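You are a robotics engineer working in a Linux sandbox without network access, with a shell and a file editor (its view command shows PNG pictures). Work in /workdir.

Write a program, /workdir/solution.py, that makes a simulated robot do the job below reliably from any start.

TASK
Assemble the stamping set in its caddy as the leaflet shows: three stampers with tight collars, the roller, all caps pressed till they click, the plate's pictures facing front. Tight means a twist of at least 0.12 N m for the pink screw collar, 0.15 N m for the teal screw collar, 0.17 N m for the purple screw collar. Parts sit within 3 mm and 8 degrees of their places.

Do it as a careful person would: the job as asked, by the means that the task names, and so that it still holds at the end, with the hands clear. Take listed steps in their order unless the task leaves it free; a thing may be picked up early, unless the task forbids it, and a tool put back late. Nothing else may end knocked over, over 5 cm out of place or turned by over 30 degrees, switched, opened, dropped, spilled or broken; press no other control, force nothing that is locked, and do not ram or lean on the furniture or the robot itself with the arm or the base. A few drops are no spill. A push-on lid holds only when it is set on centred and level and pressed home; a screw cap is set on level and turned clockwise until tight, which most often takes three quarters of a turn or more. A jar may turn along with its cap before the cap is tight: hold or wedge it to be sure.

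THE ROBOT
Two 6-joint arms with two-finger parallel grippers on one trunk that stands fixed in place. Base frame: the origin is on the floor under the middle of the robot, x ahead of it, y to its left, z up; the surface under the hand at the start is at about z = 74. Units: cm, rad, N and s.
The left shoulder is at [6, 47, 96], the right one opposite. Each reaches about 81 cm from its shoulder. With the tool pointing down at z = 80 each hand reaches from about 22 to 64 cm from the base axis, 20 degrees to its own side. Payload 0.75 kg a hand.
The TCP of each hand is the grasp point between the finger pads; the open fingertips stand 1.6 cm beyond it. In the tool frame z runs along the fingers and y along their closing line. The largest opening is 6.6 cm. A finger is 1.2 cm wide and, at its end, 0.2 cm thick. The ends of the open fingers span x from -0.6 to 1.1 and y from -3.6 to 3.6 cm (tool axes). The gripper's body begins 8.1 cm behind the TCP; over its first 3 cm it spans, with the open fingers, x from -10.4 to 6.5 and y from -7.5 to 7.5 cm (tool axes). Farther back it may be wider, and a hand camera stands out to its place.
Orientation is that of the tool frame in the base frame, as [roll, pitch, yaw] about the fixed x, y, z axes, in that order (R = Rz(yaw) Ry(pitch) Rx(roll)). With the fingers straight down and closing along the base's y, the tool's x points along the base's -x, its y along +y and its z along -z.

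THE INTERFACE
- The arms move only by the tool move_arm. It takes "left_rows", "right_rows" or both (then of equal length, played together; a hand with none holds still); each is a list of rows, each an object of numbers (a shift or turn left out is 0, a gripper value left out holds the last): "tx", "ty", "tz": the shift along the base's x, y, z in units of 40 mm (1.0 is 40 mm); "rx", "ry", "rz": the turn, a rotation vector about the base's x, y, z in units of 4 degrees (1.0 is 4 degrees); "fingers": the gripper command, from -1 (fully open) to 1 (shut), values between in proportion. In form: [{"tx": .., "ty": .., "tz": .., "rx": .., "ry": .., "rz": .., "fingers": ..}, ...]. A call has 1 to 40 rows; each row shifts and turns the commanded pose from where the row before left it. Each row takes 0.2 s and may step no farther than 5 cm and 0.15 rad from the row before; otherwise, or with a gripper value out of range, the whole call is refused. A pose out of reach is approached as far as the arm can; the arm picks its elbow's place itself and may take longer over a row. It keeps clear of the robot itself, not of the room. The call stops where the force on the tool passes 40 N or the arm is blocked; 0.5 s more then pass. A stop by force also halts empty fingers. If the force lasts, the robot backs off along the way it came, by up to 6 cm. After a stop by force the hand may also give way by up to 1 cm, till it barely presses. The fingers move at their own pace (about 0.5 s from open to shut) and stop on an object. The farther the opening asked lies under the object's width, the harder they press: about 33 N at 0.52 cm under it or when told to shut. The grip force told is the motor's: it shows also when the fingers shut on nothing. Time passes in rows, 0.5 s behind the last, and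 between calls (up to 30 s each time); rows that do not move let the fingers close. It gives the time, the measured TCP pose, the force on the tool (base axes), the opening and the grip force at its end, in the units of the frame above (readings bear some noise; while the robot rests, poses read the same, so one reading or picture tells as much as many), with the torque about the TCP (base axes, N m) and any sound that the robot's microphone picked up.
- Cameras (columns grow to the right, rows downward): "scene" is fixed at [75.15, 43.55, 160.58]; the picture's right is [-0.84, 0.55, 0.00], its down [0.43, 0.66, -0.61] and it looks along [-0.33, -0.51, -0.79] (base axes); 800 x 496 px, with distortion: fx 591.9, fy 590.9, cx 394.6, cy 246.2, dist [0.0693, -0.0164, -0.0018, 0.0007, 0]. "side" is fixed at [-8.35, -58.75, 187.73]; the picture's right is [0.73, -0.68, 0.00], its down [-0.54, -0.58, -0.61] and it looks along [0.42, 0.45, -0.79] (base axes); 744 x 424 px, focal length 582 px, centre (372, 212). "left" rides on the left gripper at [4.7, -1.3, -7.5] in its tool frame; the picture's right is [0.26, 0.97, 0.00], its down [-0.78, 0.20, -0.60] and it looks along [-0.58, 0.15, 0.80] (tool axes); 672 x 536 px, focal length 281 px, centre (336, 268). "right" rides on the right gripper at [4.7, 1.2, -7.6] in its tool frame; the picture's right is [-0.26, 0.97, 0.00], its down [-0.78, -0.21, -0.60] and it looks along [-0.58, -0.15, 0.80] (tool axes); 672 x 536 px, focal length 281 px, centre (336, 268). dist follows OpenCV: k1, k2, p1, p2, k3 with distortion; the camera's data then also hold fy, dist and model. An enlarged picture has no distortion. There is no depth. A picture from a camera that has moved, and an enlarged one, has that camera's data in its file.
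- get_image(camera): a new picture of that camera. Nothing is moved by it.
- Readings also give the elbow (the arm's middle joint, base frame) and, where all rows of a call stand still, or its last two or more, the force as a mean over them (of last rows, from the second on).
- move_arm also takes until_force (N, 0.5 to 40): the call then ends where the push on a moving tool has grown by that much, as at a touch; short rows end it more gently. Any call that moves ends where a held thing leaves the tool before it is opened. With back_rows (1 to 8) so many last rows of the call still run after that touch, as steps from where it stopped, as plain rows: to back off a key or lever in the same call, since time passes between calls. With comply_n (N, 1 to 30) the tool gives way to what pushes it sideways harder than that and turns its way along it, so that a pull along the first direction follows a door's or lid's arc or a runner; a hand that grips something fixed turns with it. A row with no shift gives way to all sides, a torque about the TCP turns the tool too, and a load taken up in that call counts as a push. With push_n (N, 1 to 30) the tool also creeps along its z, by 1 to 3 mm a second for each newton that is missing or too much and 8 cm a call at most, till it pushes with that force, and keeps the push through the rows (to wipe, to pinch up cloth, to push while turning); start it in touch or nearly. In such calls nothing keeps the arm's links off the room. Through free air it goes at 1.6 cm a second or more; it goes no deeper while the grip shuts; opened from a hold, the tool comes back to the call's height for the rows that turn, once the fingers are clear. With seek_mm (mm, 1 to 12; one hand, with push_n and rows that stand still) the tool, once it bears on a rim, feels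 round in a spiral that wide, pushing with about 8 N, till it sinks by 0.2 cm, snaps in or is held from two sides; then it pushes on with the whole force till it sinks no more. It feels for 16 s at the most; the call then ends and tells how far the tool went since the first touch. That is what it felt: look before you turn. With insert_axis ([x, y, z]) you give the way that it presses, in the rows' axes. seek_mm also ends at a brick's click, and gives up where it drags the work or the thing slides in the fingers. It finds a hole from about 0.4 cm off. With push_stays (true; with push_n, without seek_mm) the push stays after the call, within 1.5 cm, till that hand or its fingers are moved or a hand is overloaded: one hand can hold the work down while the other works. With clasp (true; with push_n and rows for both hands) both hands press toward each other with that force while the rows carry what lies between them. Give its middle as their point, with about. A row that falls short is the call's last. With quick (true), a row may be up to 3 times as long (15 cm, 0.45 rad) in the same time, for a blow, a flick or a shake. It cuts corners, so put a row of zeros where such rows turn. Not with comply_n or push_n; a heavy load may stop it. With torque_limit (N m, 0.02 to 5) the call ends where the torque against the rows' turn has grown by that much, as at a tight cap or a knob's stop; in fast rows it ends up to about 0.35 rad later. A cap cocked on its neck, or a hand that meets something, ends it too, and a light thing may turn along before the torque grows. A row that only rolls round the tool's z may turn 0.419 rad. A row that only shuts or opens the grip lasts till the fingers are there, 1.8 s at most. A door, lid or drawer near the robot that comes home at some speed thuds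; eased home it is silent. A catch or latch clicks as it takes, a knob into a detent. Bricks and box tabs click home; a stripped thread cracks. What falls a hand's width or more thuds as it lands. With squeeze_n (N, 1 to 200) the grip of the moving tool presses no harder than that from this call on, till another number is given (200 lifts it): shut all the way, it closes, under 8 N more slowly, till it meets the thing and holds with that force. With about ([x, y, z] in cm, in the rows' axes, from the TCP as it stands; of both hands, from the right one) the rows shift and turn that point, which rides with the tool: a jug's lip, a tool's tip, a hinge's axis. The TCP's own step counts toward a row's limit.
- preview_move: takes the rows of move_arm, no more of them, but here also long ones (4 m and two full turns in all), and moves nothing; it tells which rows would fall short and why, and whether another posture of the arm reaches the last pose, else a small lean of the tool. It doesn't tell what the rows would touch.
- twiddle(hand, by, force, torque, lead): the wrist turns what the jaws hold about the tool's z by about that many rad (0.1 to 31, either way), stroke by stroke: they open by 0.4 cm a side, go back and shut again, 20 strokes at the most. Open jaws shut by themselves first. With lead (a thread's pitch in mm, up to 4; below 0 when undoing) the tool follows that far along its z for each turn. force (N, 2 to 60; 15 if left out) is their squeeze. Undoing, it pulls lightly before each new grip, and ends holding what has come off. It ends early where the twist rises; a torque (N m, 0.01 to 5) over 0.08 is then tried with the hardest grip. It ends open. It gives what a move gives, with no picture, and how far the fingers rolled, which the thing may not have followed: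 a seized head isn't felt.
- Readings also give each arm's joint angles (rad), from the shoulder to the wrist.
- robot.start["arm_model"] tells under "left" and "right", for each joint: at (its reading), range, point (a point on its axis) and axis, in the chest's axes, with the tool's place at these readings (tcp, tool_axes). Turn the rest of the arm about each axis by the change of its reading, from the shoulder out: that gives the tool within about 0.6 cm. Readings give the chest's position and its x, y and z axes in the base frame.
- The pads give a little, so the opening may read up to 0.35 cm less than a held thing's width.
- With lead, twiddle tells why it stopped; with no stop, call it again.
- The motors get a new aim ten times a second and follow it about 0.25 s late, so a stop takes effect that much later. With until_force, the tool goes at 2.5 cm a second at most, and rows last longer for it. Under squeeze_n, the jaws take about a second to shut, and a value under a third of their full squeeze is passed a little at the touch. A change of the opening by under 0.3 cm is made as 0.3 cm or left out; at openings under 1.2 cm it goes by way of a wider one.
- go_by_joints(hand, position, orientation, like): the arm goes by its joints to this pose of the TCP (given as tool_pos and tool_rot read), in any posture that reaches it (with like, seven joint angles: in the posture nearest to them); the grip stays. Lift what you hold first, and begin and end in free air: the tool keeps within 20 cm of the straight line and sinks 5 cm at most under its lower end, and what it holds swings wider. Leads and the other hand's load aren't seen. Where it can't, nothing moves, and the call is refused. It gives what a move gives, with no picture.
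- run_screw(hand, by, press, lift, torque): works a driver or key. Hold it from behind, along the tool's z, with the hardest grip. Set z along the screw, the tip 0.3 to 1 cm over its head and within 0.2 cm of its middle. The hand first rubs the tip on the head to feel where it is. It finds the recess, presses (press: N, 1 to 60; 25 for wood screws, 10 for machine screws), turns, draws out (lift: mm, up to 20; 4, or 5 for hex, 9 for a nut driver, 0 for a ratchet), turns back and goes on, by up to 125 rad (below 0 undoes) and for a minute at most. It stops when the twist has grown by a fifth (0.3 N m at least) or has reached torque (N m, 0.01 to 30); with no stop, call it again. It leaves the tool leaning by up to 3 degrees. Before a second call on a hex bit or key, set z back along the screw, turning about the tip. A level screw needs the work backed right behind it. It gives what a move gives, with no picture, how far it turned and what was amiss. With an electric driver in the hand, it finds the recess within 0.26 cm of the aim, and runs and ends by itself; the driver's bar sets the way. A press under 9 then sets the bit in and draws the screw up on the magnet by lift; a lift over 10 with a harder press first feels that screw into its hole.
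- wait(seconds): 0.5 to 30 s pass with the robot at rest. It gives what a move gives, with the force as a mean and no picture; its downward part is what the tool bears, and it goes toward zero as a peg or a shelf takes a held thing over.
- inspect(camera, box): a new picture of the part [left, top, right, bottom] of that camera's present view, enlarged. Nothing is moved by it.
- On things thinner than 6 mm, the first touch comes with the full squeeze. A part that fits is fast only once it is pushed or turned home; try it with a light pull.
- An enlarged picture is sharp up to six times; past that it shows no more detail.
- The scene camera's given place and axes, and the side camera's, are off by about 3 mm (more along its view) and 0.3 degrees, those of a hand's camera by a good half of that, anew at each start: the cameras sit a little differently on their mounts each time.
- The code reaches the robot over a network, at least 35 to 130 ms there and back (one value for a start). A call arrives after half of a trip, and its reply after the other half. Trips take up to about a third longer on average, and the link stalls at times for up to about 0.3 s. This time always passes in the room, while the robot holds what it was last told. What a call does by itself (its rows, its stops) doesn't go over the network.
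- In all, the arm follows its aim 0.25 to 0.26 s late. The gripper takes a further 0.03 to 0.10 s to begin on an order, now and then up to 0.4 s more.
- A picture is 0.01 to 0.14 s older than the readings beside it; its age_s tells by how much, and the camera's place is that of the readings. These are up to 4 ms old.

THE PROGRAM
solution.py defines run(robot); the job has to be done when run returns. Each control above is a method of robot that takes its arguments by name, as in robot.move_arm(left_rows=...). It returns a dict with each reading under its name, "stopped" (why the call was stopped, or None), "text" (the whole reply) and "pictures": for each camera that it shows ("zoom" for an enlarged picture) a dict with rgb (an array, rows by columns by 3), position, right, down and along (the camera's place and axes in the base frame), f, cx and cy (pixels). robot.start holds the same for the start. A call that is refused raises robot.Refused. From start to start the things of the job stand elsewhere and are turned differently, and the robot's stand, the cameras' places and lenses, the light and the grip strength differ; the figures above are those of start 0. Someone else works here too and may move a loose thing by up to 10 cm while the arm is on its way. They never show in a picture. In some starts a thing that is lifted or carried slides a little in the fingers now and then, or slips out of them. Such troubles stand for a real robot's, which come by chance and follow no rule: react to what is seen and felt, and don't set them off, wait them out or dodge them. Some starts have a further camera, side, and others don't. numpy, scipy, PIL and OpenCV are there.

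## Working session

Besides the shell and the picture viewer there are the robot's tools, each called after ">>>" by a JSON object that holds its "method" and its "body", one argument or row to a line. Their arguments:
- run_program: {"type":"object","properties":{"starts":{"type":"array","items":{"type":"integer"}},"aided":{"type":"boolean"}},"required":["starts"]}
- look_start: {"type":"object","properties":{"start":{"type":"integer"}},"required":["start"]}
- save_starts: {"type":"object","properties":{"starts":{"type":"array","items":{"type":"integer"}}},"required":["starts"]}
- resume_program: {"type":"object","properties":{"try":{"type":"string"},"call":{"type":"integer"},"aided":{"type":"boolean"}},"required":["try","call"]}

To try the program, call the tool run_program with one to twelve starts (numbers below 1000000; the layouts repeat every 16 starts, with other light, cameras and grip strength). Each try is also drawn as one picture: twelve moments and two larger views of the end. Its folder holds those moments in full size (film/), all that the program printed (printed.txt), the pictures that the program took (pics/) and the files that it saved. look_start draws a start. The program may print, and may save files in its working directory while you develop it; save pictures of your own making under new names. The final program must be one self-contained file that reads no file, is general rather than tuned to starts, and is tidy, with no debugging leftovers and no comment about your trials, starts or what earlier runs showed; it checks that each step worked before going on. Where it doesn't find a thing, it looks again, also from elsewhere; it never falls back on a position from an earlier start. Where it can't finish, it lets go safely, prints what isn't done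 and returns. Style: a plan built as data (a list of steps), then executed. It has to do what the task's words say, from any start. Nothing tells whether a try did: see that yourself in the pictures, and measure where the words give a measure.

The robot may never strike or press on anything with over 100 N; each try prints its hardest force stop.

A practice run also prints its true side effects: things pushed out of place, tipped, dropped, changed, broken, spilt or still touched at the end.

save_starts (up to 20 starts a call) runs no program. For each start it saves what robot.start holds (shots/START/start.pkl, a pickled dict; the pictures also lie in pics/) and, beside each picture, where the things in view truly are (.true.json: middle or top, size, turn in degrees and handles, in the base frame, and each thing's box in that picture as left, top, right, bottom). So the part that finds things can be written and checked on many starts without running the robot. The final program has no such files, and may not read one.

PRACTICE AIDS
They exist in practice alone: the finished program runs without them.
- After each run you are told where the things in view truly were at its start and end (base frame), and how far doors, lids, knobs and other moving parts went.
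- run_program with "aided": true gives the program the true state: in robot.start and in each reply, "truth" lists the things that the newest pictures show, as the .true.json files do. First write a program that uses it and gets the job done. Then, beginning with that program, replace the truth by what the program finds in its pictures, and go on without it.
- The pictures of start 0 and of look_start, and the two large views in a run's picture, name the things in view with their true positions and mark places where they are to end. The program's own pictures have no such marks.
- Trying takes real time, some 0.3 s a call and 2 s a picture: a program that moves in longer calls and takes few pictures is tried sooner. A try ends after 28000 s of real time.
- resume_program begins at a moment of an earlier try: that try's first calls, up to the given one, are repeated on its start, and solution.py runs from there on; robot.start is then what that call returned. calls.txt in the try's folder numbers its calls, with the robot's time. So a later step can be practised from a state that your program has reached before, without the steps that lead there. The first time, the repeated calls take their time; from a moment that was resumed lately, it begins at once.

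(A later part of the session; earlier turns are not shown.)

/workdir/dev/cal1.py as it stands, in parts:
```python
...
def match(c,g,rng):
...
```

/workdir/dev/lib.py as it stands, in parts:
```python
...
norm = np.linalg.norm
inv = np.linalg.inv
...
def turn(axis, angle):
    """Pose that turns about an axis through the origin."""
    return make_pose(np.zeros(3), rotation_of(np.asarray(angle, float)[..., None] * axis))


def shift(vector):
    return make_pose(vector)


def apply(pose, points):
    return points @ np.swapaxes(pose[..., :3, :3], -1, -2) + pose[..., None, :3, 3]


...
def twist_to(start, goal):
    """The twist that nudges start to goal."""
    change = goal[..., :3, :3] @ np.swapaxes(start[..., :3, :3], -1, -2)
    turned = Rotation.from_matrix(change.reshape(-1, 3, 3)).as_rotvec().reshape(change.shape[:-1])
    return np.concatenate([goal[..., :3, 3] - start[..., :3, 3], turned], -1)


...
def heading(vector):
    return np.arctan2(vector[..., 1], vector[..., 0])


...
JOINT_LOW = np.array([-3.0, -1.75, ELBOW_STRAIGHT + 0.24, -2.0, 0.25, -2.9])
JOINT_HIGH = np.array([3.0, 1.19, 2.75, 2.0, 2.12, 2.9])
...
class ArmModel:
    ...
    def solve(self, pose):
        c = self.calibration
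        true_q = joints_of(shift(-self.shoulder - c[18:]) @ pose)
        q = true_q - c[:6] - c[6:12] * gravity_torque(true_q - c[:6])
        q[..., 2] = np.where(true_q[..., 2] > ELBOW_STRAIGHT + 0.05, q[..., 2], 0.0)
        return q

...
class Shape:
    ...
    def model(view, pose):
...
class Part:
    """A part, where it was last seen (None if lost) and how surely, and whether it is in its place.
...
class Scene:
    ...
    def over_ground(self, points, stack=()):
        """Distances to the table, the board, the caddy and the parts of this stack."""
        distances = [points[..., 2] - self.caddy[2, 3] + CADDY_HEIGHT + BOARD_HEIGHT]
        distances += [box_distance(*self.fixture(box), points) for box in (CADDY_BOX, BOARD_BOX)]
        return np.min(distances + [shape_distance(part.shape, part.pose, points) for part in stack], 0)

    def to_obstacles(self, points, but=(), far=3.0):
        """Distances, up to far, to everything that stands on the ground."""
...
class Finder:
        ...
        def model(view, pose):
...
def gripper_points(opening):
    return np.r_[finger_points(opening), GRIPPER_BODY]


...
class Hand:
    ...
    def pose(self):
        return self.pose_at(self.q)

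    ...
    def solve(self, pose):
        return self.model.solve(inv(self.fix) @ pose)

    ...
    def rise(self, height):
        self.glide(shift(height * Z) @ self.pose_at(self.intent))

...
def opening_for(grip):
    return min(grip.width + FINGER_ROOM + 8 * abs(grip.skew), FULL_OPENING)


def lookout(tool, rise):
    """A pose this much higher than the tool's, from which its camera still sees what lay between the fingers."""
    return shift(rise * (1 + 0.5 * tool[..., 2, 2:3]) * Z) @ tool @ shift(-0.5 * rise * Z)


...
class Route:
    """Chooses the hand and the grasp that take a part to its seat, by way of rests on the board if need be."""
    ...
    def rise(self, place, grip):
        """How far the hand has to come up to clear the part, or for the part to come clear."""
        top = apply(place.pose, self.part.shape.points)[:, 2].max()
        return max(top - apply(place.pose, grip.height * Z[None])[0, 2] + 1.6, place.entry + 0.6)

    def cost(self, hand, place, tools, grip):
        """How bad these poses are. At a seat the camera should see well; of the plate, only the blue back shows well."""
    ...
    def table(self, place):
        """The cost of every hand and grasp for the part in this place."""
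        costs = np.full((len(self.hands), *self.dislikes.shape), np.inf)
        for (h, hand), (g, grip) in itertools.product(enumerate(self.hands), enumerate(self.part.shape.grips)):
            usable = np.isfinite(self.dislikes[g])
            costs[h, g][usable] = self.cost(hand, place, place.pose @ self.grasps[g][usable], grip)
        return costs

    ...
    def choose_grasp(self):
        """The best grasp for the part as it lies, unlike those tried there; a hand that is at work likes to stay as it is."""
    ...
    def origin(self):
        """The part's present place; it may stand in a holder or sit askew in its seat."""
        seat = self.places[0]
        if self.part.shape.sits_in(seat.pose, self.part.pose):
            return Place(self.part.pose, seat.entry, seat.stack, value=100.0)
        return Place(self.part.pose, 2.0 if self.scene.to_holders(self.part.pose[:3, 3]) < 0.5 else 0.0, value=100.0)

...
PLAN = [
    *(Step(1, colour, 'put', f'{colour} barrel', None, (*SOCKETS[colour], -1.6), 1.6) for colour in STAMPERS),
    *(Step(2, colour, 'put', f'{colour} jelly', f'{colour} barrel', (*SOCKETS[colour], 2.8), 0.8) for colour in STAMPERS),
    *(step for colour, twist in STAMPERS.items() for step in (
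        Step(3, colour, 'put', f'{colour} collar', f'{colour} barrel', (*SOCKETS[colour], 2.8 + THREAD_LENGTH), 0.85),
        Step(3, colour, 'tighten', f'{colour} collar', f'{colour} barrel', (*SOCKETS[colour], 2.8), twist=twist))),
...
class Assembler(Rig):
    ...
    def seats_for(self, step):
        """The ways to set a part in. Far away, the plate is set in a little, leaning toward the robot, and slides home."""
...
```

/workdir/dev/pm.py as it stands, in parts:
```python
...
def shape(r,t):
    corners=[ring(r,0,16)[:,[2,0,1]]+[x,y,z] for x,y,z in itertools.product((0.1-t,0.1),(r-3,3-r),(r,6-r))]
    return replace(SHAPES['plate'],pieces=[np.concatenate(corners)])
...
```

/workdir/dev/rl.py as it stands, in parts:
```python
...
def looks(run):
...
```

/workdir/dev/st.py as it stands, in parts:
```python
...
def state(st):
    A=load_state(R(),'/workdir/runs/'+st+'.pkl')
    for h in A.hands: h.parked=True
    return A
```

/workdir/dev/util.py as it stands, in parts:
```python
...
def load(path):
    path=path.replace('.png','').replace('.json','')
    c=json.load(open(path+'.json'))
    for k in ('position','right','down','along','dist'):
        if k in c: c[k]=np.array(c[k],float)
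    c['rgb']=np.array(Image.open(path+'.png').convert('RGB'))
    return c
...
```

```bash
cd /workdir && cat dev/rec.py | head -170; ls runs/055_start2007
```

```text
import pickle, time, json, traceback, os
np.set_printoptions(precision=2, suppress=True, linewidth=220)
NAMES={'pink stamper barrel':'pink barrel','teal stamper barrel':'teal barrel','purple stamper barrel':'purple barrel','small jelly head':'pink jelly','medium jelly head':'teal jelly','large jelly head':'purple jelly','pink screw collar':'pink collar','teal screw collar':'teal collar','purple screw collar':'purple collar','pink dust cap':'pink cap','teal dust cap':'teal cap','purple dust cap':'purple cap','roller handle':'handle','refill roll':'roll','yellow end cap':'end cap','winter picture plate':'plate'}
class D:
    busy=None; dirty=set(); n=0; tr={}; looks=[]; log=None; A=None; off=np.zeros(3); cfg={}; troubles=[]; notes=[]
def say(*a): print(*a,file=D.log,flush=True)
def wrapm(cls,name,before=None,after=None):
    raw=cls.__dict__[name]; static=isinstance(raw,staticmethod); f=getattr(cls,name)
    def g(*a,**k):
        if before: before(*a,**k)
        r=f(*a,**k)
        if after: after(r,*a,**k)
        return r
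    setattr(cls,name,staticmethod(g) if static else g)
def terr(part,pose=None):
    t=D.tr.get(part.name); pose=part.pose if pose is None else pose
    if not t or pose is None: return ''
    e=part.shape.middle_at(pose)-D.off-t['centre']; s=' err %s tilt %.0f/%d'%(e,np.degrees(np.arccos(np.clip(pose[2,2],-1,1))),t['tilt'])
    if part.shape.kind=='barrel' and t['tilt']<30: s+=' dyaw %.0f'%wrap(np.degrees(heading(pose[:3,0]))-t['yaw']-30,60)
    return s
def on_call(r,link,control,**k):
    D.n+=1
    if 'truth' in r:
        for t in r['truth']:
            n=NAMES.get(t['name'],t['name']); o=D.tr.get(n); D.tr[n]=t
            if o and n!=D.busy and n not in D.dirty and (norm(np.subtract(t['centre'],o['centre']))>.45 or abs(t['tilt']-o['tilt'])>10): say('   #%d MOVED'%D.n,n,o['centre'],o['tilt'],'->',t['centre'],t['tilt'])
            if n!=D.busy: D.dirty.discard(n)
    h=[l for l in r.get('text','').split('\n') if l.startswith('heard') or 'short' in l]
    if r.get('stopped') or h: say('   #%d'%D.n,control,'STOP' if r.get('stopped') else '',(r.get('stopped') or '')[:70],[(r[s+'_contact_force'],np.round(r[s+'_joint angles'],2)) for s in('left','right') if s+' hand' in (r.get('stopped') or '')] or '',' / '.join(h)[:150])
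wrapm(Link,'call',after=on_call)
def snapshot(A): return {n:(None if p.pose is None else p.pose.copy(),p.placed,p.score) for n,p in A.scene.parts.items()}
def on_look(v,A,h):
    D.looks.append(dict(n=D.n,hand=h.name,pose=v.pose,tool=h.pose,opening=h.opening,parts=snapshot(A),truth=dict(D.tr),caddy=A.scene.caddy,leaflet=A.scene.leaflet,held=h.part and h.part.name,off=D.off,q=h.q,gain=A.gains.get(h.name),hold=h.hold if h.part else None))
    e=twist_to(h.model.predict(h.q)[0],v.pose)
    if not h.model.sightings or not np.allclose(h.model.sightings[-1][0],h.q): say('   #%d look %s: not registered'%(D.n,h.name))
    elif norm(e[:3])>.25: say('   #%d look %s fix'%(D.n,h.name),e[:3],np.degrees(e[3:]))
wrapm(Rig,'look',after=on_look)
wrapm(Scene,'slide_caddy',lambda S,p: say('   #%d caddy slid'%D.n,twist_to(S.caddy,p)))
def on_caddy(A,*a,**k):
    c=A.scene.board[:3,3]; D.off=c-np.r_[np.round((c[:2]-[53.5,-2])/5)*5+[53.5,-2],77.2]; D.t=time.time()
def on_survey(r,A,*a,**k):
    say(' #%d survey %.0fs'%(D.n,time.time()-D.t),'caddy',A.scene.caddy[:3,3],'leaflet',None if A.scene.leaflet is None else A.scene.leaflet[:2,3])
    for n,p in A.scene.parts.items():
        t=D.tr.get(n)
        if p.placed: continue
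        if p.pose is None: say('    LOST',n,t and t['centre'])
        elif p.score<.7 or p.pose[2,2]<.98 or (t and norm(p.middle-D.off-t['centre'])>.6): say('    %s %s s%.2f az %.0f'%(n,p.middle,p.score,np.degrees(heading(p.pose[:3,2]))),terr(p))
wrapm(Rig,'survey',on_caddy,on_survey)
wrapm(Rig,'locate',after=lambda r,A,h,p,*a,**k: say('  #%d locate s%.2f'%(D.n,p.score),p.middle,terr(p)))
wrapm(Rig,'measure_held',after=lambda r,A,h,v,**k: say('  #%d held s%.2f sup%.2f w%.2f'%(D.n,r.score,r.support,h.opening),'foot',h.hold[:3,3],'slide %.1f'%h.slide if h.slide>.3 else '',terr(h.part)))
import sys
def caller(k=3): return sys._getframe(k).f_code.co_name
def on_fit(r,F,v,p,pose,*a,**k):
    if caller() in('stray','tighten','measure_seated','judge','<genexpr>'): say('  #%d %s %s s%.2f sup%.2f moved'%(D.n,caller(),p.name,r.score,r.support),r.pose[:3,3]-pose[:3,3],terr(p,r.pose))
wrapm(Finder,'fit_standing',after=on_fit); wrapm(Finder,'fit_berthed',after=on_fit)
def on_pick(A,p,*a): D.busy=p.name; D.dirty.add(p.name)
wrapm(Assembler,'pick',on_pick)
wrapm(Assembler,'drag',on_pick,lambda r,A,p,g,m,pose: say('  #%d dragged'%D.n,p.middle,'w%.2f'%g.hand.opening))
def on_down(r,h,T,rise):
    e=(apply(h.pose,PAD[None])-apply(T,PAD[None]))[0]
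    if norm(e)>.25 or D.cfg.get('verbose'): say('  #%d down'%D.n,e,h.q,'F',h.reading('contact_force'))
wrapm(Assembler,'come_down',after=on_down)
wrapm(Assembler,'back_off',lambda A:setattr(D,'busy',None))
def resid(h):
    m,half=sticking(h.intent); return ((h.q-(h.aim+m-h.side*half))*1e3).round()
def after_restate(r,h):
    if D.cfg.get('verbose') or not r or abs(resid(h)-D.r0).max()>12: say('     restate',r,h.name,D.r0,'->',resid(h))
wrapm(Hand,'restate',lambda h:setattr(D,'r0',resid(h)),after_restate)
def tool_text(h,T): return '%s tilt %.0f az %.0f camz %.1f q %s'%(h.name,np.degrees(np.arccos(-T[2,2])),np.degrees(heading(T[:3,2])),T[2,0],h.solve(T))
wrapm(Route,'choose_grasp',lambda R:setattr(D,'t',time.time()),lambda g,R: say('  grasp',tool_text(g.hand,g.tool),'h%.1f'%g.grip.height,'skew %.0f'%np.degrees(g.grip.skew) if g.grip.skew else '','rise %.1f'%g.rise,len(R.places),'%.1fs'%(time.time()-D.t)))
wrapm(Route,'choose_place',after=lambda r,R,h,g,P: say('  place','NONE' if r[0] is None else ('seat' if r[0].is_seat else 'rest %s up %s v%.1f'%(r[1][:3,3],r[1][:3,2],r[0].value))+' '+tool_text(h,r[1]@inv(h.hold))))
_land=Hand.land
def land(h,goal,point=PAD,*a,**k):
    n=D.n; _land(h,goal,point,*a,**k); e=(apply(h.pose,point[None])-apply(goal,point[None]))[0]
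    if norm(e[:2])>.15 or D.cfg.get('verbose'): say('     land',(D.n-n)//2,e,'trim',(h.trim*1e3).round())
Hand.land=land
def on_insert(A,h,P,g):
    D.notes.clear(); D.g=g; t=D.tr.get(h.part.name)
    say('  #%d insert from'%D.n,(h.pose@h.hold)[:3,3]-g[:3,3],np.degrees(twist_to(g,h.pose@h.hold)[3:]).round(1),'true',t and np.array(t['centre'])+D.off-h.part.shape.middle_at(g))
def inserted(r,A,h,P,g):
    say('  #%d INS %s %s %.2f'%(D.n,h.part.name,'seat' if P.is_seat else 'rest',r),'F',h.reading('contact_force').round(0),'|',' | '.join(D.notes)); D.notes.clear()
wrapm(Assembler,'insert',on_insert,inserted)
wrapm(Assembler,'sweep_in',lambda A,h,P,g,s:on_insert(A,h,P,g),lambda r,A,h,P,g,s:inserted(r,A,h,P,g))
wrapm(Assembler,'lower',after=lambda r,h,g,height,tw=0,push=0: D.notes.append(('PUSH ' if push else '')+'%.0f'%(100*(r-height))+' d%.0f,%.0f'%tuple(100*((h.pose@h.hold)[:2,3]-g[:2,3]))+(' tw%.0f'%np.degrees(tw) if tw else '')))
wrapm(Assembler,'line_up',after=lambda r,*a: r is None and say('  #%d NOT LINED UP'%D.n))
wrapm(Assembler,'resistance',after=lambda r,h: D.notes.append('%.2f'%r))
def on_stroke(r,A,h,c,*a): say('  #%d stroke %.0f w%.2f'%(D.n,np.degrees(A.turned[c]),h.opening),' '.join(D.notes),'TIGHT' if r else ''); D.notes.clear()
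wrapm(Assembler,'stroke',lambda *a:D.notes.clear(),on_stroke)
wrapm(Assembler,'inspect',after=lambda v,A,s: say('  #%d inspect'%D.n,v.registered,v.eye))
wrapm(Assembler,'guide_home',after=lambda r,A,h,s: say('  #%d guided w%.2f pad'%(D.n,h.opening),apply(inv(A.seat_of(s))@h.pose,PAD[None])[0],'F',h.reading('contact_force')))
wrapm(Assembler,'push_down',after=lambda r,A,spot,*a,**k: say('  #%d pushed'%D.n,spot,r.name))
wrapm(Finder,'fit_wedged',after=lambda r,F,v,p,seat: say('  #%d wedged s%.2f'%(D.n,r.score),p.shape.middle_at(inv(seat)@r.pose)-3*Z,np.degrees(twist_to(seat,r.pose)[3:5]).round(),terr(p,r.pose)))
def save_state(A,i):
    hs=[({k:v for k,v in h.__dict__.items() if k not in('link','model','part')},h.model.__dict__) for h in A.hands]
    pickle.dump((D.n,hs,A.scene.caddy,A.scene.leaflet,snapshot(A),[PLAN.index(s) for s in A.done],{p.name:v for p,v in A.turned.items()},A.fixed_cameras,D.off,D.tr,[p.name for p in A.fast],{n:p.berths for n,p in A.scene.parts.items()},A.fixed_poses,A.scene.board,A.gains),open(f'state{i}_{D.n}.pkl','wb'))
def load_state(robot,path):
    D.n,hs,cad,lf,snap,done,turned,cams,D.off,D.tr,*more=pickle.load(open(path,'rb'))
    A=Assembler.__new__(Assembler); A.link=Link(robot); A.hands=[]; A.fixed_cameras=cams
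    for a,b in hs:
        h=Hand.__new__(Hand); h.__dict__.update(a); h.__dict__.setdefault('parking',shift([15,21.*h.left,104])@tool_frame(-h.left*rad(71),0.)); h.link=A.link; h.part=None; h.hold_score=0; h.bumped=False; h.model=ArmModel.__new__(ArmModel); h.model.__dict__.update(b); A.hands.append(h)
    A.scene=Scene(cad); A.scene.leaflet=lf; A.finder=Finder(A.scene)
    for n,(pose,pl,sc) in snap.items(): p=A.scene.parts[n]; p.pose,p.placed,p.score=pose,pl,sc
    A.tries=Counter(); A.caddy_touched=True; A.misfits=set()
    for n in CFG.get('tumbled',[]): A.scene.parts[n].tumbled=True
    A.fast={A.scene.parts[n] for n in (more[0] if more else [])}
    if more:
        for n,b in more[1].items(): A.scene.parts[n].berths=b
    A.fixed_poses={}; A.gains=more[4] if len(more)>4 else {}
    if len(more)>2: A.fixed_poses,A.scene.board=more[2:4]
    A.done={PLAN[i] for i in done}; A.turned={A.scene.parts[n]:v for n,v in turned.items()}; A.prepare=lambda:None
    return A
class Halt(Exception): pass
def wrap_action(name):
    f=getattr(Assembler,name)
    def g(A,step):
        i=PLAN.index(step)
        if i<D.cfg.get('first',0) or i in D.cfg.get('skip',[]): return
        if step.stage>D.cfg.get('last',99): raise Halt()
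        D.busy=step.part if name!='put' else None; save_state(A,i); say('STEP %d %s %s #%d t%.0f'%(i,name,step.part,D.n,A.link.reading['time']))
        try: f(A,step)
        except SETBACKS as t:
            if not isinstance(t,Trouble): say(traceback.format_exc())
            say(' TROUBLE #%d'%D.n,t); D.troubles.append('%d#%d %s'%(i,D.n,str(t)[:70]))
            if len(D.troubles)>=D.cfg.get('troubles',99): raise Halt()
            raise
        t=D.tr.get(step.part)
        if t: say('  => truth',t['centre'],'tilt',t['tilt'],'yaw',t['yaw'],'off seat',np.array(t['centre'])+D.off-A.seat_of(step)[:3,3]-A.scene.parts[step.part].shape.middle)
    setattr(Assembler,name,g)
for _n in('put','tighten','press','push_home'): wrap_action(_n)
def run(robot):
    D.log=open('log.txt','w'); D.cfg=CFG; t0=time.time()
    D.tr={NAMES.get(t['name'],t['name']):t for t in robot.start.get('truth',[])}
    A=load_state(robot,CFG['state']) if CFG.get('state') else Assembler(robot)
    try: A.assemble()
    except Halt: pass
    except Exception: say(traceback.format_exc()); print(traceback.format_exc()[-600:])
    for h in A.hands:
        if not h.parked: print('not parked',h.name)
    pickle.dump(D.looks,open('looks.pkl','wb'))
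    print('done',len(A.done),'of',len(PLAN),'calls',D.n,'real %.0f'%(time.time()-t0),D.troubles)
if CFG.get('joints'):
    wrapm(Hand,'send',after=lambda r,h,aims,*a,**k: say('      #%d %2d rows aim'%(D.n,len(aims)),(h.aim*1e3).round()[:3],'q-aim',((h.q-h.aim)*1e3).round(),'q-int',((h.q-h.intent)*1e3).round(),'read-q',((h.reading('joint angles')[[0,1,3,4,5,6]]-h.q)*1e3).round()[1:3],'side',h.side.round()[:3],'err',(h.pose-h.pose_at(h.intent))[:3,3]))
if CFG.get('peek'):
    def peek(h,tag):
        if D.busy=='plate':
            h.link.picture(h.name); t=D.tr['plate']; say('     #%d peek'%D.n,tag,t['centre'],t['tilt'],t['yaw'],'w%.2f'%h.opening,'pad',apply(h.pose,PAD[None])[0]-D.off)
    wrapm(Assembler,'lower',after=lambda r,h,*a,**k: peek(h,'lower'))
    wrapm(Hand,'set_fingers',after=lambda r,h,*a,**k: peek(h,'fingers'))
    wrapm(Hand,'glide',after=lambda r,h,*a,**k: peek(h,'glide'))
    wrapm(Hand,'relax',after=lambda r,h,*a,**k: peek(h,'relax'))
calls.txt
film
film.png
log.txt
looks.pkl
pics
printed.txt
solution.py
state0_245.pkl
state0_477.pkl
state0_55.pkl
state1_154.pkl
state1_430.pkl
state2_194.pkl
state3_553.pkl
state4_594.pkl
state5_660.pkl
```

```bash
cd /workdir/dev && cat cf.py; sed -n 1,60p pl4.py; cat ../src/35_caddy.py | sed -n 60,177p
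```

```text
from rl import *
import sys
# cf.py RUN N.. : caddy edges in a look
run=sys.argv[1]; L=looks(run); ims=[]
for n in sys.argv[2:]:
    l=min(L,key=lambda l:abs(l['n']-int(n))); v=lview(l); sc=lscene(l)
    S=1; im=cv2.resize(np.ascontiguousarray(v.rgb),None,fx=S,fy=S,interpolation=cv2.INTER_CUBIC)
    mask=v.clear.copy(); sc.cover(v,sc.standing(),0.25,mask)
    e=caddy_edges(v,sc.caddy,True); off,found,inv_=find_edges(v,e,2,mask)
    for p,o,f,i in zip(v.project(e.points),off,found,inv_):
        if i: cv2.circle(im,tuple(((p+.5)*S).astype(int)),1,(0,255,0) if f and abs(o)<1.2 else (255,0,0),-1)
    print(l['n'],inv_.sum(),(found&(abs(off)<1.2)).sum(),v.eye)
    ims.append(tag(im,str(l['n'])))
while len(ims)%3: ims.append(0*ims[0])
cv2.imwrite('/workdir/tmp/a.png',np.vstack([np.hstack(ims[i:i+3]) for i in range(0,len(ims),3)])[...,::-1])
from st import *
import glob
for st in sys.argv[1:]:
    f=sorted(glob.glob(f'/workdir/runs/{st}/state22_*.pkl'),key=lambda f:int(f[:-4].split('_')[-1]))[0]
    A=state(f[len('/workdir/runs/'):-4]); step=PLAN[22]; part=A.scene.parts['plate']
    print(st,f.split('_')[-1],A.scene.caddy[:2,3])
    r=Route(A.scene,A.hands,part,A.seats_for(step)); g=r.choose_grasp(); h=g.hand
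    h.hold=inv(g.tool)@part.pose; p,goal=r.choose_place(h,g.grip,r.places); print('    aside',g.grip.aside,'entry',p.entry)
    eye = apply(inv(pose), view.eye[None])[0]
    points, walls = CADDY_RIM
    chamfer_seen = ((walls + Z) * (eye - points)).sum(1, keepdims=True) > 0
    top = points - CHAMFER * np.where(chamfer_seen, Z, walls)
    points, sides = BOARD_RIM if with_board else np.zeros((2, 0, 3))
    side_seen = (sides * (eye - points)).sum(1, keepdims=True) > 0
    board = points - Z * (CADDY_HEIGHT + BOARD_HEIGHT / 2 * side_seen)
    points, outward = apply(pose, np.r_[top, board]), np.r_[walls, sides] @ pose[:3, :3].T
    style = np.r_[np.full(len(top), DARKER), np.full(len(board), WARMER)]
    return Edges(points, picture_normals(view, points, np.cross(Z, outward), outward), style)


def caddy_pattern():
    """Points on the bright caddy (+1) and on the dark board and in the sockets (-1)."""
    top, board = rectangle_points((0, 0), CADDY_HALF, 1.0, 1.0), -CADDY_HEIGHT * Z
    bright = [top[:, :3] - top[:, 3:] * inset for inset in (0.5, 1.2)]
    dark = [top[:, :3] + top[:, 3:] * offset + board for offset in (2.2, 3.6)]
    ring = compass(np.arange(8) * np.pi / 4)
    for colour, middle in SOCKETS.items():
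        bright.append(np.r_[middle, 0] + ring * (SOCKET_SIZES[colour] + 0.8))
        dark.append(np.r_[middle, 0] + ring * SOCKET_SIZES[colour] * 0.55)
    bright, dark = np.concatenate(bright), np.concatenate(dark)
    return np.r_[bright, dark], np.r_[np.ones(len(bright)), -np.ones(len(dark))]


CADDY_PATTERN = caddy_pattern()
CADDY_TINT = np.array([1.05, 1.0, 0.91])


def white_balance(view, caddy):
    """The gains for red, green and blue that give the caddy's top its true tint, or None if too little of it shows."""
    points, signs = CADDY_PATTERN
    pixels = view.project(apply(caddy, points[signs > 0]))
    colours = view.sample(view.rgb, pixels)[view.sample(view.clear, pixels) > 0]
    if len(colours) < 30:
        return None
    gain = CADDY_TINT / np.maximum(np.median(colours, 0), 1)
    return gain / gain.mean()


def caddy_look(view):
    """High on the cream caddy, low on the grey board and on coloured things."""
    warmth = view.feature('warmth')
    return view.feature('light') + 2 * np.minimum(warmth, 0.15) - 2 * np.maximum(view.feature('saturation') - 0.25, 0)


def find_caddy(view):
    """The caddy's pose from a view of the whole table, or None."""
    height = TABLE_HEIGHT + BOARD_HEIGHT + CADDY_HEIGHT
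    look, found = caddy_look(view), []
    for x, y in itertools.product((36, 46, 56), (-22, -10, 2, 14)):
        def place(amounts):
            return shift(np.array([x, y, height]) + amounts * [1, 1, 0]) @ turn(Z, amounts[:, 2])
        amounts, score = best_placing(view, look, *CADDY_PATTERN, place, np.array([4, 4, 0.15]), 500, 4)
        found.append((score, place(amounts[None])[0]))
    score, pose = max(found, key=lambda item: item[0])
    fit = fit_edges([view], partial(caddy_edges, with_board=True), pose, np.diag([1, 1, 0, 0, 0, 0.05]), (6, 4, 3, 2, 2))
    return fit.pose if score > 0.55 and fit.support > 0.35 else None


def fit_caddy(view, caddy, freedom, mask, with_board=False):
    """Fits the caddy, which may seem off by the freedom's twists about the eye; its own edges give the support."""
    def place(amounts):
        return nudge(shift(view.eye), amounts @ freedom.T) @ shift(-view.eye) @ caddy

    doubt = view.focal[0] * norm(freedom[3:]) + view.scale(caddy[:3, 3]) * norm(freedom[:3])
    reaches, fits = [r for r in (14, 10, 7, 5) if r < 1.5 * doubt] + [4, 3, 2, 2], []
    for seed in range(8 if doubt > 14 else 1):
        start = caddy
        if seed:
            spread = np.full(freedom.shape[1], 1.2)
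            start = place(best_placing(view, caddy_look(view), *CADDY_PATTERN, place, spread, seed=seed)[0][None])[0]
        fit = fit_edges([view], partial(caddy_edges, with_board=with_board), start, freedom, reaches, view.eye, [mask])
        offsets, found, in_view = find_edges(view, caddy_edges(view, fit.pose), 2, mask)
        fits.append(replace(fit, support=(found & (np.abs(offsets) < 1.2)).sum() / max(in_view.sum(), 25), count=in_view.sum()))
        if fits[-1].support > SURE_SUPPORT or (seed > 1 and max(fit.count for fit in fits) < 25):
            break
    return max(fits, key=lambda fit: fit.support)


def sliding_freedom(view, caddy, reach):
    """The twists about the eye by which the caddy may have slid on the board."""
    turning = np.r_[np.cross(Z, view.eye - caddy[:3, 3]), Z] / 15
    return reach * np.c_[np.eye(6)[:, :2], turning]


LEAFLET_HALF, LEAFLET_LEAN = 21.0, rad(30)


def leaflet_pattern():
    """Points on the white leaflet (+1) and on the table in front of it and beside it (-1)."""
    across, up = np.linspace(-1, 1, 30)[:, None] * Y, np.sin(LEAFLET_LEAN) * X + np.cos(LEAFLET_LEAN) * Z
    white = [across * (LEAFLET_HALF - 0.7) + up * height for height in (0.6, 1.5)]
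    wood = [across * (LEAFLET_HALF + 3) - X * ahead for ahead in (0.6, 1.5)]
    for side, height in itertools.product((-Y, Y), (1, 2, 3, 4, 5)):
        white.append([side * (LEAFLET_HALF - inset) + up * height for inset in (0.7, 2.0)])
        wood.append([side * (LEAFLET_HALF + offset) + up * height for offset in (0.7, 2.0)])
    white, wood = np.concatenate(white), np.concatenate(wood)
    return np.r_[white, wood], np.r_[np.ones(len(white)), -np.ones(len(wood))]


def find_leaflet(views, caddy):
    """The pose of the middle of the leaflet's lower edge, or None."""
    points, signs = leaflet_pattern()
    beyond = caddy @ shift([BOARD_MIDDLE[0] + BOARD_HALF[0] + 8, 0, -CADDY_HEIGHT - BOARD_HEIGHT])

    def place(amounts):
        return beyond @ shift(amounts * [1, 1, 0]) @ turn(Z, amounts[:, 2])

    found = []
    for view in views:
        amounts, score = best_placing(view, -10 * view.feature('saturation'), points, signs, place, np.array([3, 8, 0.15]))
        pose = place(amounts[None])[0]
        found.append((score * view.sample(view.clear, view.project(apply(pose, points))).mean() ** 0.5, pose))
    score, pose = max(found, key=lambda item: item[0])
    return pose if score > 0.5 else None
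```

```bash
cd /workdir/dev && cat st.py rl.py; python cf.py 055_start2007 160 166 206
```

```text
import sys,importlib.util,types,pickle,time,numpy as np
src=open('/workdir/dev/lib.py').read()+'\nCFG={}\n'+open('/workdir/dev/rec.py').read()
m=types.ModuleType('m'); sys.modules['m']=m; exec(src,m.__dict__); globals().update({k:v for k,v in m.__dict__.items() if k!='__name__'})
class R:
    start=dict(left_width=6.6,right_width=6.6)
D.log=sys.stdout
def state(st):
    A=load_state(R(),'/workdir/runs/'+st+'.pkl')
    for h in A.hands: h.parked=True
    return A
from dv import *
from util import load
def looks(run):
    d=glob.glob(f'/workdir/runs/{run}*')[0]; L=pickle.load(open(d+'/looks.pkl','rb'))
    import os
    F=sorted([f for f in glob.glob(d+'/pics/*.png') if f.endswith(('left.png','right.png')) and not os.path.basename(f).startswith('000')],key=lambda f:int(os.path.basename(f).split('_')[0]))
    if len(F)!=len(L): print('pics',len(F),'looks',len(L))
    for l,f in zip(L[::-1],F[::-1]): l['file']=f
    G={}
    for l in L:
        if l.get('gain') is None and G.get(l['hand']) is None: G[l['hand']]=white_balance(lview(l),l['caddy'])
    for l in L:
        if l.get('gain') is None: l['gain']=G.get(l['hand'])
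    return L
def lview(l):
    f=l['file']
    v=View(load(f),l['pose'])
    for side in(-1,1): v.hide(apply(l['tool'],finger_corners(l['opening'],side)),6)
    if l.get('gain') is not None: v.balance(l['gain'])
    return v
def lscene(l):
    sc=Scene(l['caddy']); sc.leaflet=l['leaflet']
    for n,(pose,pl,s) in l['parts'].items(): p=sc.parts[n]; p.pose,p.placed,p.score=pose,pl,s
    return sc
def drawpart(im,v,shape,pose,col=(0,255,0)):
    for _,px in outlines(v,shape,pose): cv2.polylines(im,[np.round(px*16).astype(np.int32)],True,col,1,cv2.LINE_AA,4)
    return im
def up(im,k): return cv2.resize(im,None,fx=k,fy=k,interpolation=cv2.INTER_CUBIC)
160 41 16 [ 50.76 -16.32  89.63]
166 51 25 [ 50.08 -16.16  89.14]
206 39 0 [44.17  8.3  87.99]
```

View /workdir/tmp/a.png

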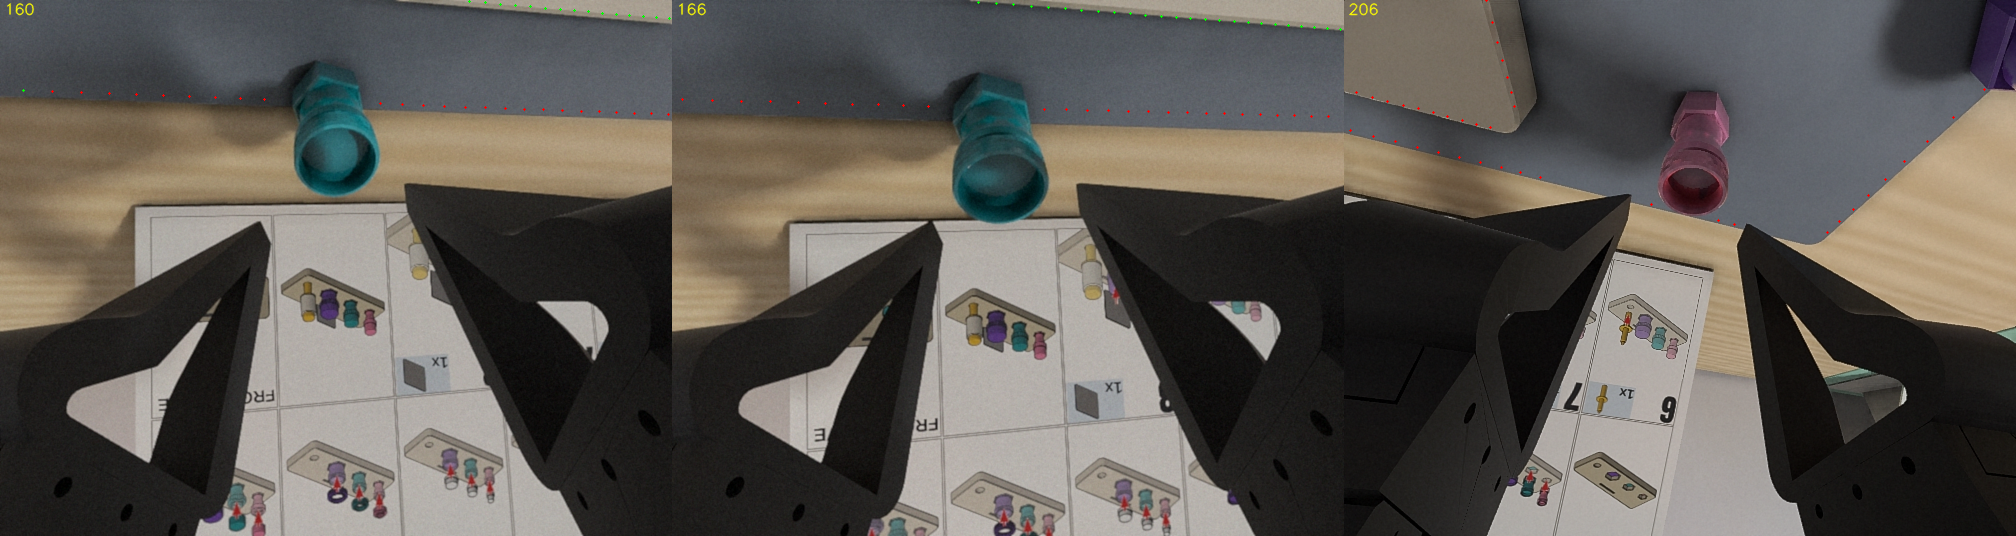

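```bash
cd /workdir && python - <<'E'
import glob,re,numpy as np
tot=0
for f in sorted(glob.glob('runs/05[0-5]*/log.txt')+glob.glob('runs/04[5-9]*/log.txt')):
    L=open(f).read().split('\n'); started=False
    for i,l in enumerate(L):
        if l.startswith('STEP'): started=True
        m=re.match(r'\s+#(\d+) look (\w+) fix \[(.*?)\] \[(.*?)\]',l)
        if m and started:
            tot+=1
            v=np.array(m.group(3).split(),float)
            if np.linalg.norm(v)>0.7: print(f.split('/')[1],l.strip(),'||',L[i+1].strip()[:90])
print(tot)
E
sed -n 1,130p src/20_arm.py
```

```text
055_start2007 #166 look right fix [-0.79 -0.28  1.5 ] [ 1.24 -1.7   0.21] || #166 locate s0.89 [ 57.79 -14.75  77.64]  err [0.2  0.18 0.24] tilt 3/0 dyaw -0
2
# ---------------------------------------------------------------- arm model

UPPER_ARM, FOREARM, HAND = np.hypot(30.0, 6.0), 30.0, 20.0
ELBOW_STRAIGHT = np.arctan2(6.0, 30.0)
WRIST_TO_TOOL = turn(Y, -np.pi / 2) @ DOWN
JOINT_LOW = np.array([-3.0, -1.75, ELBOW_STRAIGHT + 0.24, -2.0, 0.25, -2.9])
JOINT_HIGH = np.array([3.0, 1.19, 2.75, 2.0, 2.12, 2.9])
JOINT_STOPS = (JOINT_LOW - 0.08, JOINT_HIGH + 0.03)
CALIBRATION_SPREAD = np.r_[0.02, 0.02, 0.02, 0.06, 0.03, 0.07, [0.004] * 6, [0.17] * 3, [0.003] * 3, 0.6, 0.6, 0.4]
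UNMODELLED_SPREAD = np.r_[[0.07] * 3, [0.003] * 3]


def chain(q):
    """Elbow, wrist and tool pose, all from the shoulder, at these joint angles."""
    yaw = turn(Z, q[..., 0])
    elbow = (yaw @ turn(Y, q[..., 1] + ELBOW_STRAIGHT - np.pi / 2))[..., :3, 0] * UPPER_ARM
    forearm = yaw @ turn(Y, q[..., 1] + q[..., 2] - np.pi / 2)
    wrist = elbow + forearm[..., :3, 0] * FOREARM
    tool = forearm @ turn(X, q[..., 3]) @ turn(Y, q[..., 4]) @ turn(X, q[..., 5]) @ WRIST_TO_TOOL
    tool[..., :3, 3] = wrist + tool[..., :3, 2] * HAND
    return elbow, wrist, tool


def joints_of(tool):
    """Joint angles for a tool pose from the shoulder; out of reach, the elbow is straight."""
    wrist = tool[..., :3, 3] - tool[..., :3, 2] * HAND
    stretch = ((wrist ** 2).sum(-1) - UPPER_ARM ** 2 - FOREARM ** 2) / (2 * UPPER_ARM * FOREARM)
    bend = np.arccos(np.clip(stretch, -1, 1))
    rise = (np.arctan2(wrist[..., 2], norm(wrist[..., :2], axis=-1))
            + np.arctan2(FOREARM * np.sin(bend), UPPER_ARM + FOREARM * np.cos(bend)))
    waist, shoulder, elbow = heading(wrist), np.pi / 2 - ELBOW_STRAIGHT - rise, bend + ELBOW_STRAIGHT
    forearm = turn(Z, waist) @ turn(Y, shoulder + elbow - np.pi / 2)
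    rest = np.swapaxes(forearm, -1, -2) @ tool @ WRIST_TO_TOOL.T
    return np.stack([waist, shoulder, elbow, np.arctan2(rest[..., 1, 0], -rest[..., 2, 0]),
                     np.arccos(np.clip(rest[..., 0, 0], -1, 1)),
                     np.arctan2(rest[..., 0, 1], rest[..., 0, 2])], -1)


def jacobian(q):
    step = 1e-5
    return twist_to(chain(q)[2], chain(q + step * np.eye(6))[2]).T / step


def gravity_torque(q):
    """Rough torque (N m) of the arm's own weight at each joint."""
    def energy(angles):
        elbow, wrist, tool = chain(angles)
        return 0.0981 * (0.85 * elbow[..., 2] + 1.45 * wrist[..., 2] + 8 * tool[..., 2, 2])
    step = 1e-4
    return (energy(q)[..., None] - energy(q[..., None, :] + step * np.eye(6))) / step


def lifted(q, angle):
    """Joint angles with the wrist raised about the shoulder by this angle and the tool turned as before."""
    tool = chain(q)[2]
    tool[..., :3, 3] += chain(q - angle * np.eye(6)[1])[1] - chain(q)[1]
    return np.clip(joints_of(tool), *JOINT_STOPS)


def within_limits(q):
    return ((q >= JOINT_LOW) & (q <= JOINT_HIGH)).all(-1)


class ArmModel:
    """Where a hand and its camera truly are, learnt from pictures of the caddy.

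    The calibration holds the joints' zero errors, their give under the arm's weight,
    the camera's error on its mount and a shift of the whole arm.
    """

    def __init__(self, shoulder, mount):
        self.shoulder, self.mount = shoulder, mount
        self.calibration = np.zeros(len(CALIBRATION_SPREAD))
        self.covariance = np.diag(CALIBRATION_SPREAD ** 2)
        self.sightings = []

    @property
    def calibrated(self):
        return len(self.sightings) >= 4

    def as_read(self, q):
        return shift(self.shoulder) @ chain(q)[2]

    def joints_as_read(self, pose):
        return joints_of(shift(-self.shoulder) @ pose)

    def tool(self, q, calibration=None):
        c = self.calibration if calibration is None else calibration
        true_q = q + c[..., :6] + c[..., 6:12] * gravity_torque(q)
        return shift(self.shoulder + c[..., 18:]) @ chain(true_q)[2]

    def camera_on_tool(self, calibration=None):
        return nudge(self.mount, (self.calibration if calibration is None else calibration)[..., 12:18])

    def solve(self, pose):
        c = self.calibration
        true_q = joints_of(shift(-self.shoulder - c[18:]) @ pose)
        q = true_q - c[:6] - c[6:12] * gravity_torque(true_q - c[:6])
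        q[..., 2] = np.where(true_q[..., 2] > ELBOW_STRAIGHT + 0.05, q[..., 2], 0.0)
        return q

    def camera(self, q):
        """Camera poses at joint angles q, and their slopes with the calibration."""
        step = 1e-5
        trials = self.calibration + step * np.eye(len(self.calibration) + 1, len(self.calibration), -1)
        poses = self.tool(q[..., None, :], trials) @ self.camera_on_tool(trials)
        slopes = twist_to(poses[..., :1, :, :], poses[..., 1:, :, :]) / step
        return poses[..., 0, :, :], np.swapaxes(slopes, -1, -2)

    def predict(self, q):
        """Camera pose at q and its covariance."""
        pose, slopes = self.camera(q)
        return pose, slopes @ self.covariance @ slopes.T + np.diag(UNMODELLED_SPREAD ** 2)

    def learn(self, q, camera, information):
        """Takes in a measured camera pose and fits the calibration anew."""
        weight = information @ inv(np.eye(6) + np.diag(UNMODELLED_SPREAD ** 2) @ information)
        self.sightings.append((q, camera, weight))
        angles, cameras, weights = map(np.array, zip(*self.sightings))
        prior = np.diag(CALIBRATION_SPREAD ** -2.0)
        for step in range(3):
            poses, slopes = self.camera(angles)
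            errors = twist_to(poses, cameras)
            misfit = np.einsum('ni,nij,nj->n', errors, weights, errors)
            trust = weights / (1 + (misfit / 30 if step else 0 * misfit))[:, None, None]
            self.covariance = inv(prior + np.einsum('nia,nij,njb->ab', slopes, trust, slopes, optimize=True))
            pull = np.einsum('nia,nij,nj->a', slopes, trust, errors) - prior @ self.calibration
            self.calibration = self.calibration + self.covariance @ pull
```

```bash
cd /workdir/dev && cat > qa.py <<'E'
from st import *
A=state('055_start2007/state0_245'); L=pickle.load(open('/workdir/runs/055_start2007/looks.pkl','rb'))
step=PLAN[0]; part=A.scene.parts[step.part]
for n0,n1 in ((257,265),(353,363),(385,395)):
    l=[l for l in L if l['n']==n0][0]; l2=[l for l in L if l['n']==n0+6 or l['n']==n0+8][0]
    part.pose=l2['parts'][step.part][0] if False else [x for x in L if x['n']>n0][0]['parts'][step.part][0]
    r=Route(A.scene,A.hands,part,A.seats_for(step)); pl=r.origin(); taking=r.table(pl)+r.dislikes; tot=taking+r.onward
    i=np.unravel_index(tot.argmin(),tot.shape); print(n0,'best',tot.min(),taking[i],r.onward[i],i,np.sort(tot.ravel())[:6])
    g=r.choose_grasp(); h=g.hand
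    planned=inv(g.tool)@part.pose
    nxt=[x for x in L if x['n']>n1][0]; real=nxt['hold']
    print('  planned',planned[:3,3],'real',real[:3,3],np.degrees(twist_to(planned,real)[3:]))
    seat=r.places[0]
    for hold in (planned,real):
        spins=turn(Z,np.arange(0,2*np.pi-.01,part.shape.symmetry)); T=seat.pose@spins@inv(hold)
        print('  cost',r.cost(h,seat,T,g.grip))
        there=Part(part.name,part.shape,seat.pose); rise=r.rise(seat,g.grip)
        for t in T:
            q=h.model.solve(np.array([t,shift(rise*Z)@t,lookout(t,rise+2)])); P=apply(np.array([t,shift(rise*Z)@t,lookout(t,rise+2)]),gripper_points(opening_for(g.grip)))
            lim=np.minimum(q-JOINT_LOW,JOINT_HIGH-q).min()
            if lim>-.1: print('      az %.0f tilt %.0f'%(np.degrees(heading(t[:3,2])),np.degrees(np.arccos(-t[2,2]))),'lim %.2f'%lim,'ground',A.scene.over_ground(P,(there,)).min(1),'obst',A.scene.to_obstacles(P,[part],1.6).min(1))
E
python qa.py
```

```text
257 best 6.261064315062784 0.42516940422739175 5.835894910835393 (np.int64(0), np.int64(0), np.int64(16), np.int64(27)) [6.26 6.78 6.78 8.46 8.62 9.23]
  grasp left tilt 52 az -109 camz -0.8 q [-0.33  0.77  1.58 -0.95  1.14  2.31] h4.4  rise 2.3 1 0.3s
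  planned [3.94 0.   3.58] real [3.91 0.02 3.65] [-0.25 -1.88  0.35]
  cost [ inf 5.84  inf  inf  inf  inf]
      az -60 tilt 53 lim 0.01 ground [0.85 1.14 3.03] obst [1.6 1.6 1.6]
  cost [inf inf inf inf inf inf]
      az -61 tilt 51 lim -0.02 ground [0.85 1.14 3.01] obst [1.6 1.6 1.6]
353 best 6.262644755674287 0.4267498448388943 5.835894910835393 (np.int64(0), np.int64(0), np.int64(16), np.int64(27)) [6.26 6.4  7.2  8.42 8.84 9.23]
  grasp left tilt 51 az -114 camz -0.8 q [-0.33  0.81  1.49 -0.87  1.22  2.3 ] h4.4  rise 2.3 1 0.3s
  planned [ 3.94 -0.    3.58] real [3.89 0.01 3.68] [ 0.13 -1.89  0.02]
  cost [ inf 5.84  inf  inf  inf  inf]
      az -60 tilt 53 lim 0.01 ground [0.85 1.14 3.03] obst [1.6 1.6 1.6]
  cost [inf inf inf inf inf inf]
      az -60 tilt 51 lim -0.02 ground [0.84 1.15 3.03] obst [1.6 1.6 1.6]
385 best 6.271314015869465 0.43541910503407294 5.835894910835393 (np.int64(0), np.int64(0), np.int64(16), np.int64(27)) [6.27 6.75 6.94 8.45 8.65 9.24]
  grasp left tilt 51 az -107 camz -0.8 q [-0.32  0.75  1.61 -0.95  1.12  2.3 ] h4.4  rise 2.4 1 0.3s
  planned [3.94 0.   3.58] real [3.45 0.03 3.39] [-0.05 -2.97  0.27]
  cost [ inf 5.84  inf  inf  inf  inf]
      az -60 tilt 53 lim 0.01 ground [0.85 1.14 3.03] obst [1.6 1.6 1.6]
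  cost [inf inf inf inf inf inf]
      az -60 tilt 50 lim -0.04 ground [0.84 0.87 2.54] obst [1.6 1.6 1.6]
```

```bash
cd /workdir && python - <<'E'
import glob,re,numpy as np,collections
rows=[]
for f in sorted(glob.glob('runs/0[345][0-9]*/log.txt')):
    if int(f.split('/')[1][:3])<38: continue
    L=open(f).read().split('\n'); part=None; cur=None
    for l in L:
        m=re.match(r'STEP \d+ (\w+) (.*?) #',l)
        if m: part=m.group(2); cur=None
        m=re.match(r'\s+place seat (\w+) tilt (\d+) az (\S+) camz (\S+) q \[(.*?)\]',l)
        if m:
            if cur is None:
                cur=dict(run=f.split('/')[1],part=part,q=np.array(m.group(5).split(),float),tilt=int(m.group(2)),offers=0,looks=0,ok=None); rows.append(cur)
            cur['offers']+=1
        if cur is not None:
            if ' held ' in l: cur['looks']+=1
            if 'TROUBLE' in l: cur['ok']=False; cur=None
            elif '=> truth' in l: cur['ok']=True; cur=None
            elif re.match(r'\s+place rest',l): cur['ok']=False; cur=None
kinds=collections.defaultdict(list)
for r in rows: kinds[r['part'].split()[-1] if r['part']!='end cap' else 'end cap'].append(r)
for k,R in kinds.items():
    print(k)
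    for lo,hi in ((-2,.9),(.9,1.0),(1.0,1.1),(1.1,1.15),(1.15,1.3)):
        S=[r for r in R if lo<=r['q'][1]<hi]
        if S: print('   shoulder %.2f-%.2f n=%d ok %.2f first %.2f looks %.1f'%(lo,hi,len(S),np.mean([r['ok']==True for r in S]),np.mean([r['ok']==True and r['offers']==1 for r in S]),np.mean([r['looks'] for r in S])))
print([(r['run'],r['part'],r['q'][1],r['q'][2],r['ok'],r['offers']) for r in rows if r['q'][1]>=1.15])
E
```

```text
plate
   shoulder -2.00-0.90 n=2 ok 1.00 first 1.00 looks 4.5
   shoulder 0.90-1.00 n=26 ok 0.85 first 0.62 looks 11.7
   shoulder 1.00-1.10 n=34 ok 0.74 first 0.50 looks 21.1
   shoulder 1.10-1.15 n=13 ok 0.69 first 0.46 looks 10.5
   shoulder 1.15-1.30 n=3 ok 0.67 first 0.00 looks 12.3
barrel
   shoulder -2.00-0.90 n=80 ok 0.94 first 0.91 looks 4.5
   shoulder 0.90-1.00 n=59 ok 1.00 first 0.81 looks 4.1
   shoulder 1.00-1.10 n=53 ok 0.87 first 0.57 looks 4.4
   shoulder 1.10-1.15 n=9 ok 0.56 first 0.33 looks 6.7
   shoulder 1.15-1.30 n=2 ok 0.00 first 0.00 looks 4.0
jelly
   shoulder -2.00-0.90 n=58 ok 0.98 first 0.98 looks 2.3
   shoulder 0.90-1.00 n=96 ok 1.00 first 0.97 looks 2.7
   shoulder 1.00-1.10 n=33 ok 1.00 first 0.97 looks 2.7
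collar
   shoulder -2.00-0.90 n=57 ok 1.00 first 1.00 looks 2.7
   shoulder 0.90-1.00 n=101 ok 0.99 first 0.99 looks 2.6
   shoulder 1.00-1.10 n=17 ok 0.94 first 0.82 looks 4.8
cap
   shoulder -2.00-0.90 n=75 ok 1.00 first 0.99 looks 2.5
   shoulder 0.90-1.00 n=76 ok 0.97 first 0.88 looks 3.0
   shoulder 1.00-1.10 n=23 ok 0.96 first 0.78 looks 3.4
handle
   shoulder -2.00-0.90 n=56 ok 1.00 first 0.88 looks 3.1
roll
   shoulder -2.00-0.90 n=57 ok 0.98 first 0.98 looks 2.3
end cap
   shoulder -2.00-0.90 n=56 ok 1.00 first 1.00 looks 2.4
[('040_start80', 'plate', np.float64(1.17), np.float64(0.6), True, 6), ('040_start86', 'plate', np.float64(1.15), np.float64(0.51), False, 1), ('041_start92', 'plate', np.float64(1.17), np.float64(0.59), True, 2), ('053_start199', 'purple barrel', np.float64(1.19), np.float64(0.69), False, 1), ('055_start2007', 'purple barrel', np.float64(1.19), np.float64(0.68), False, 1)]
```

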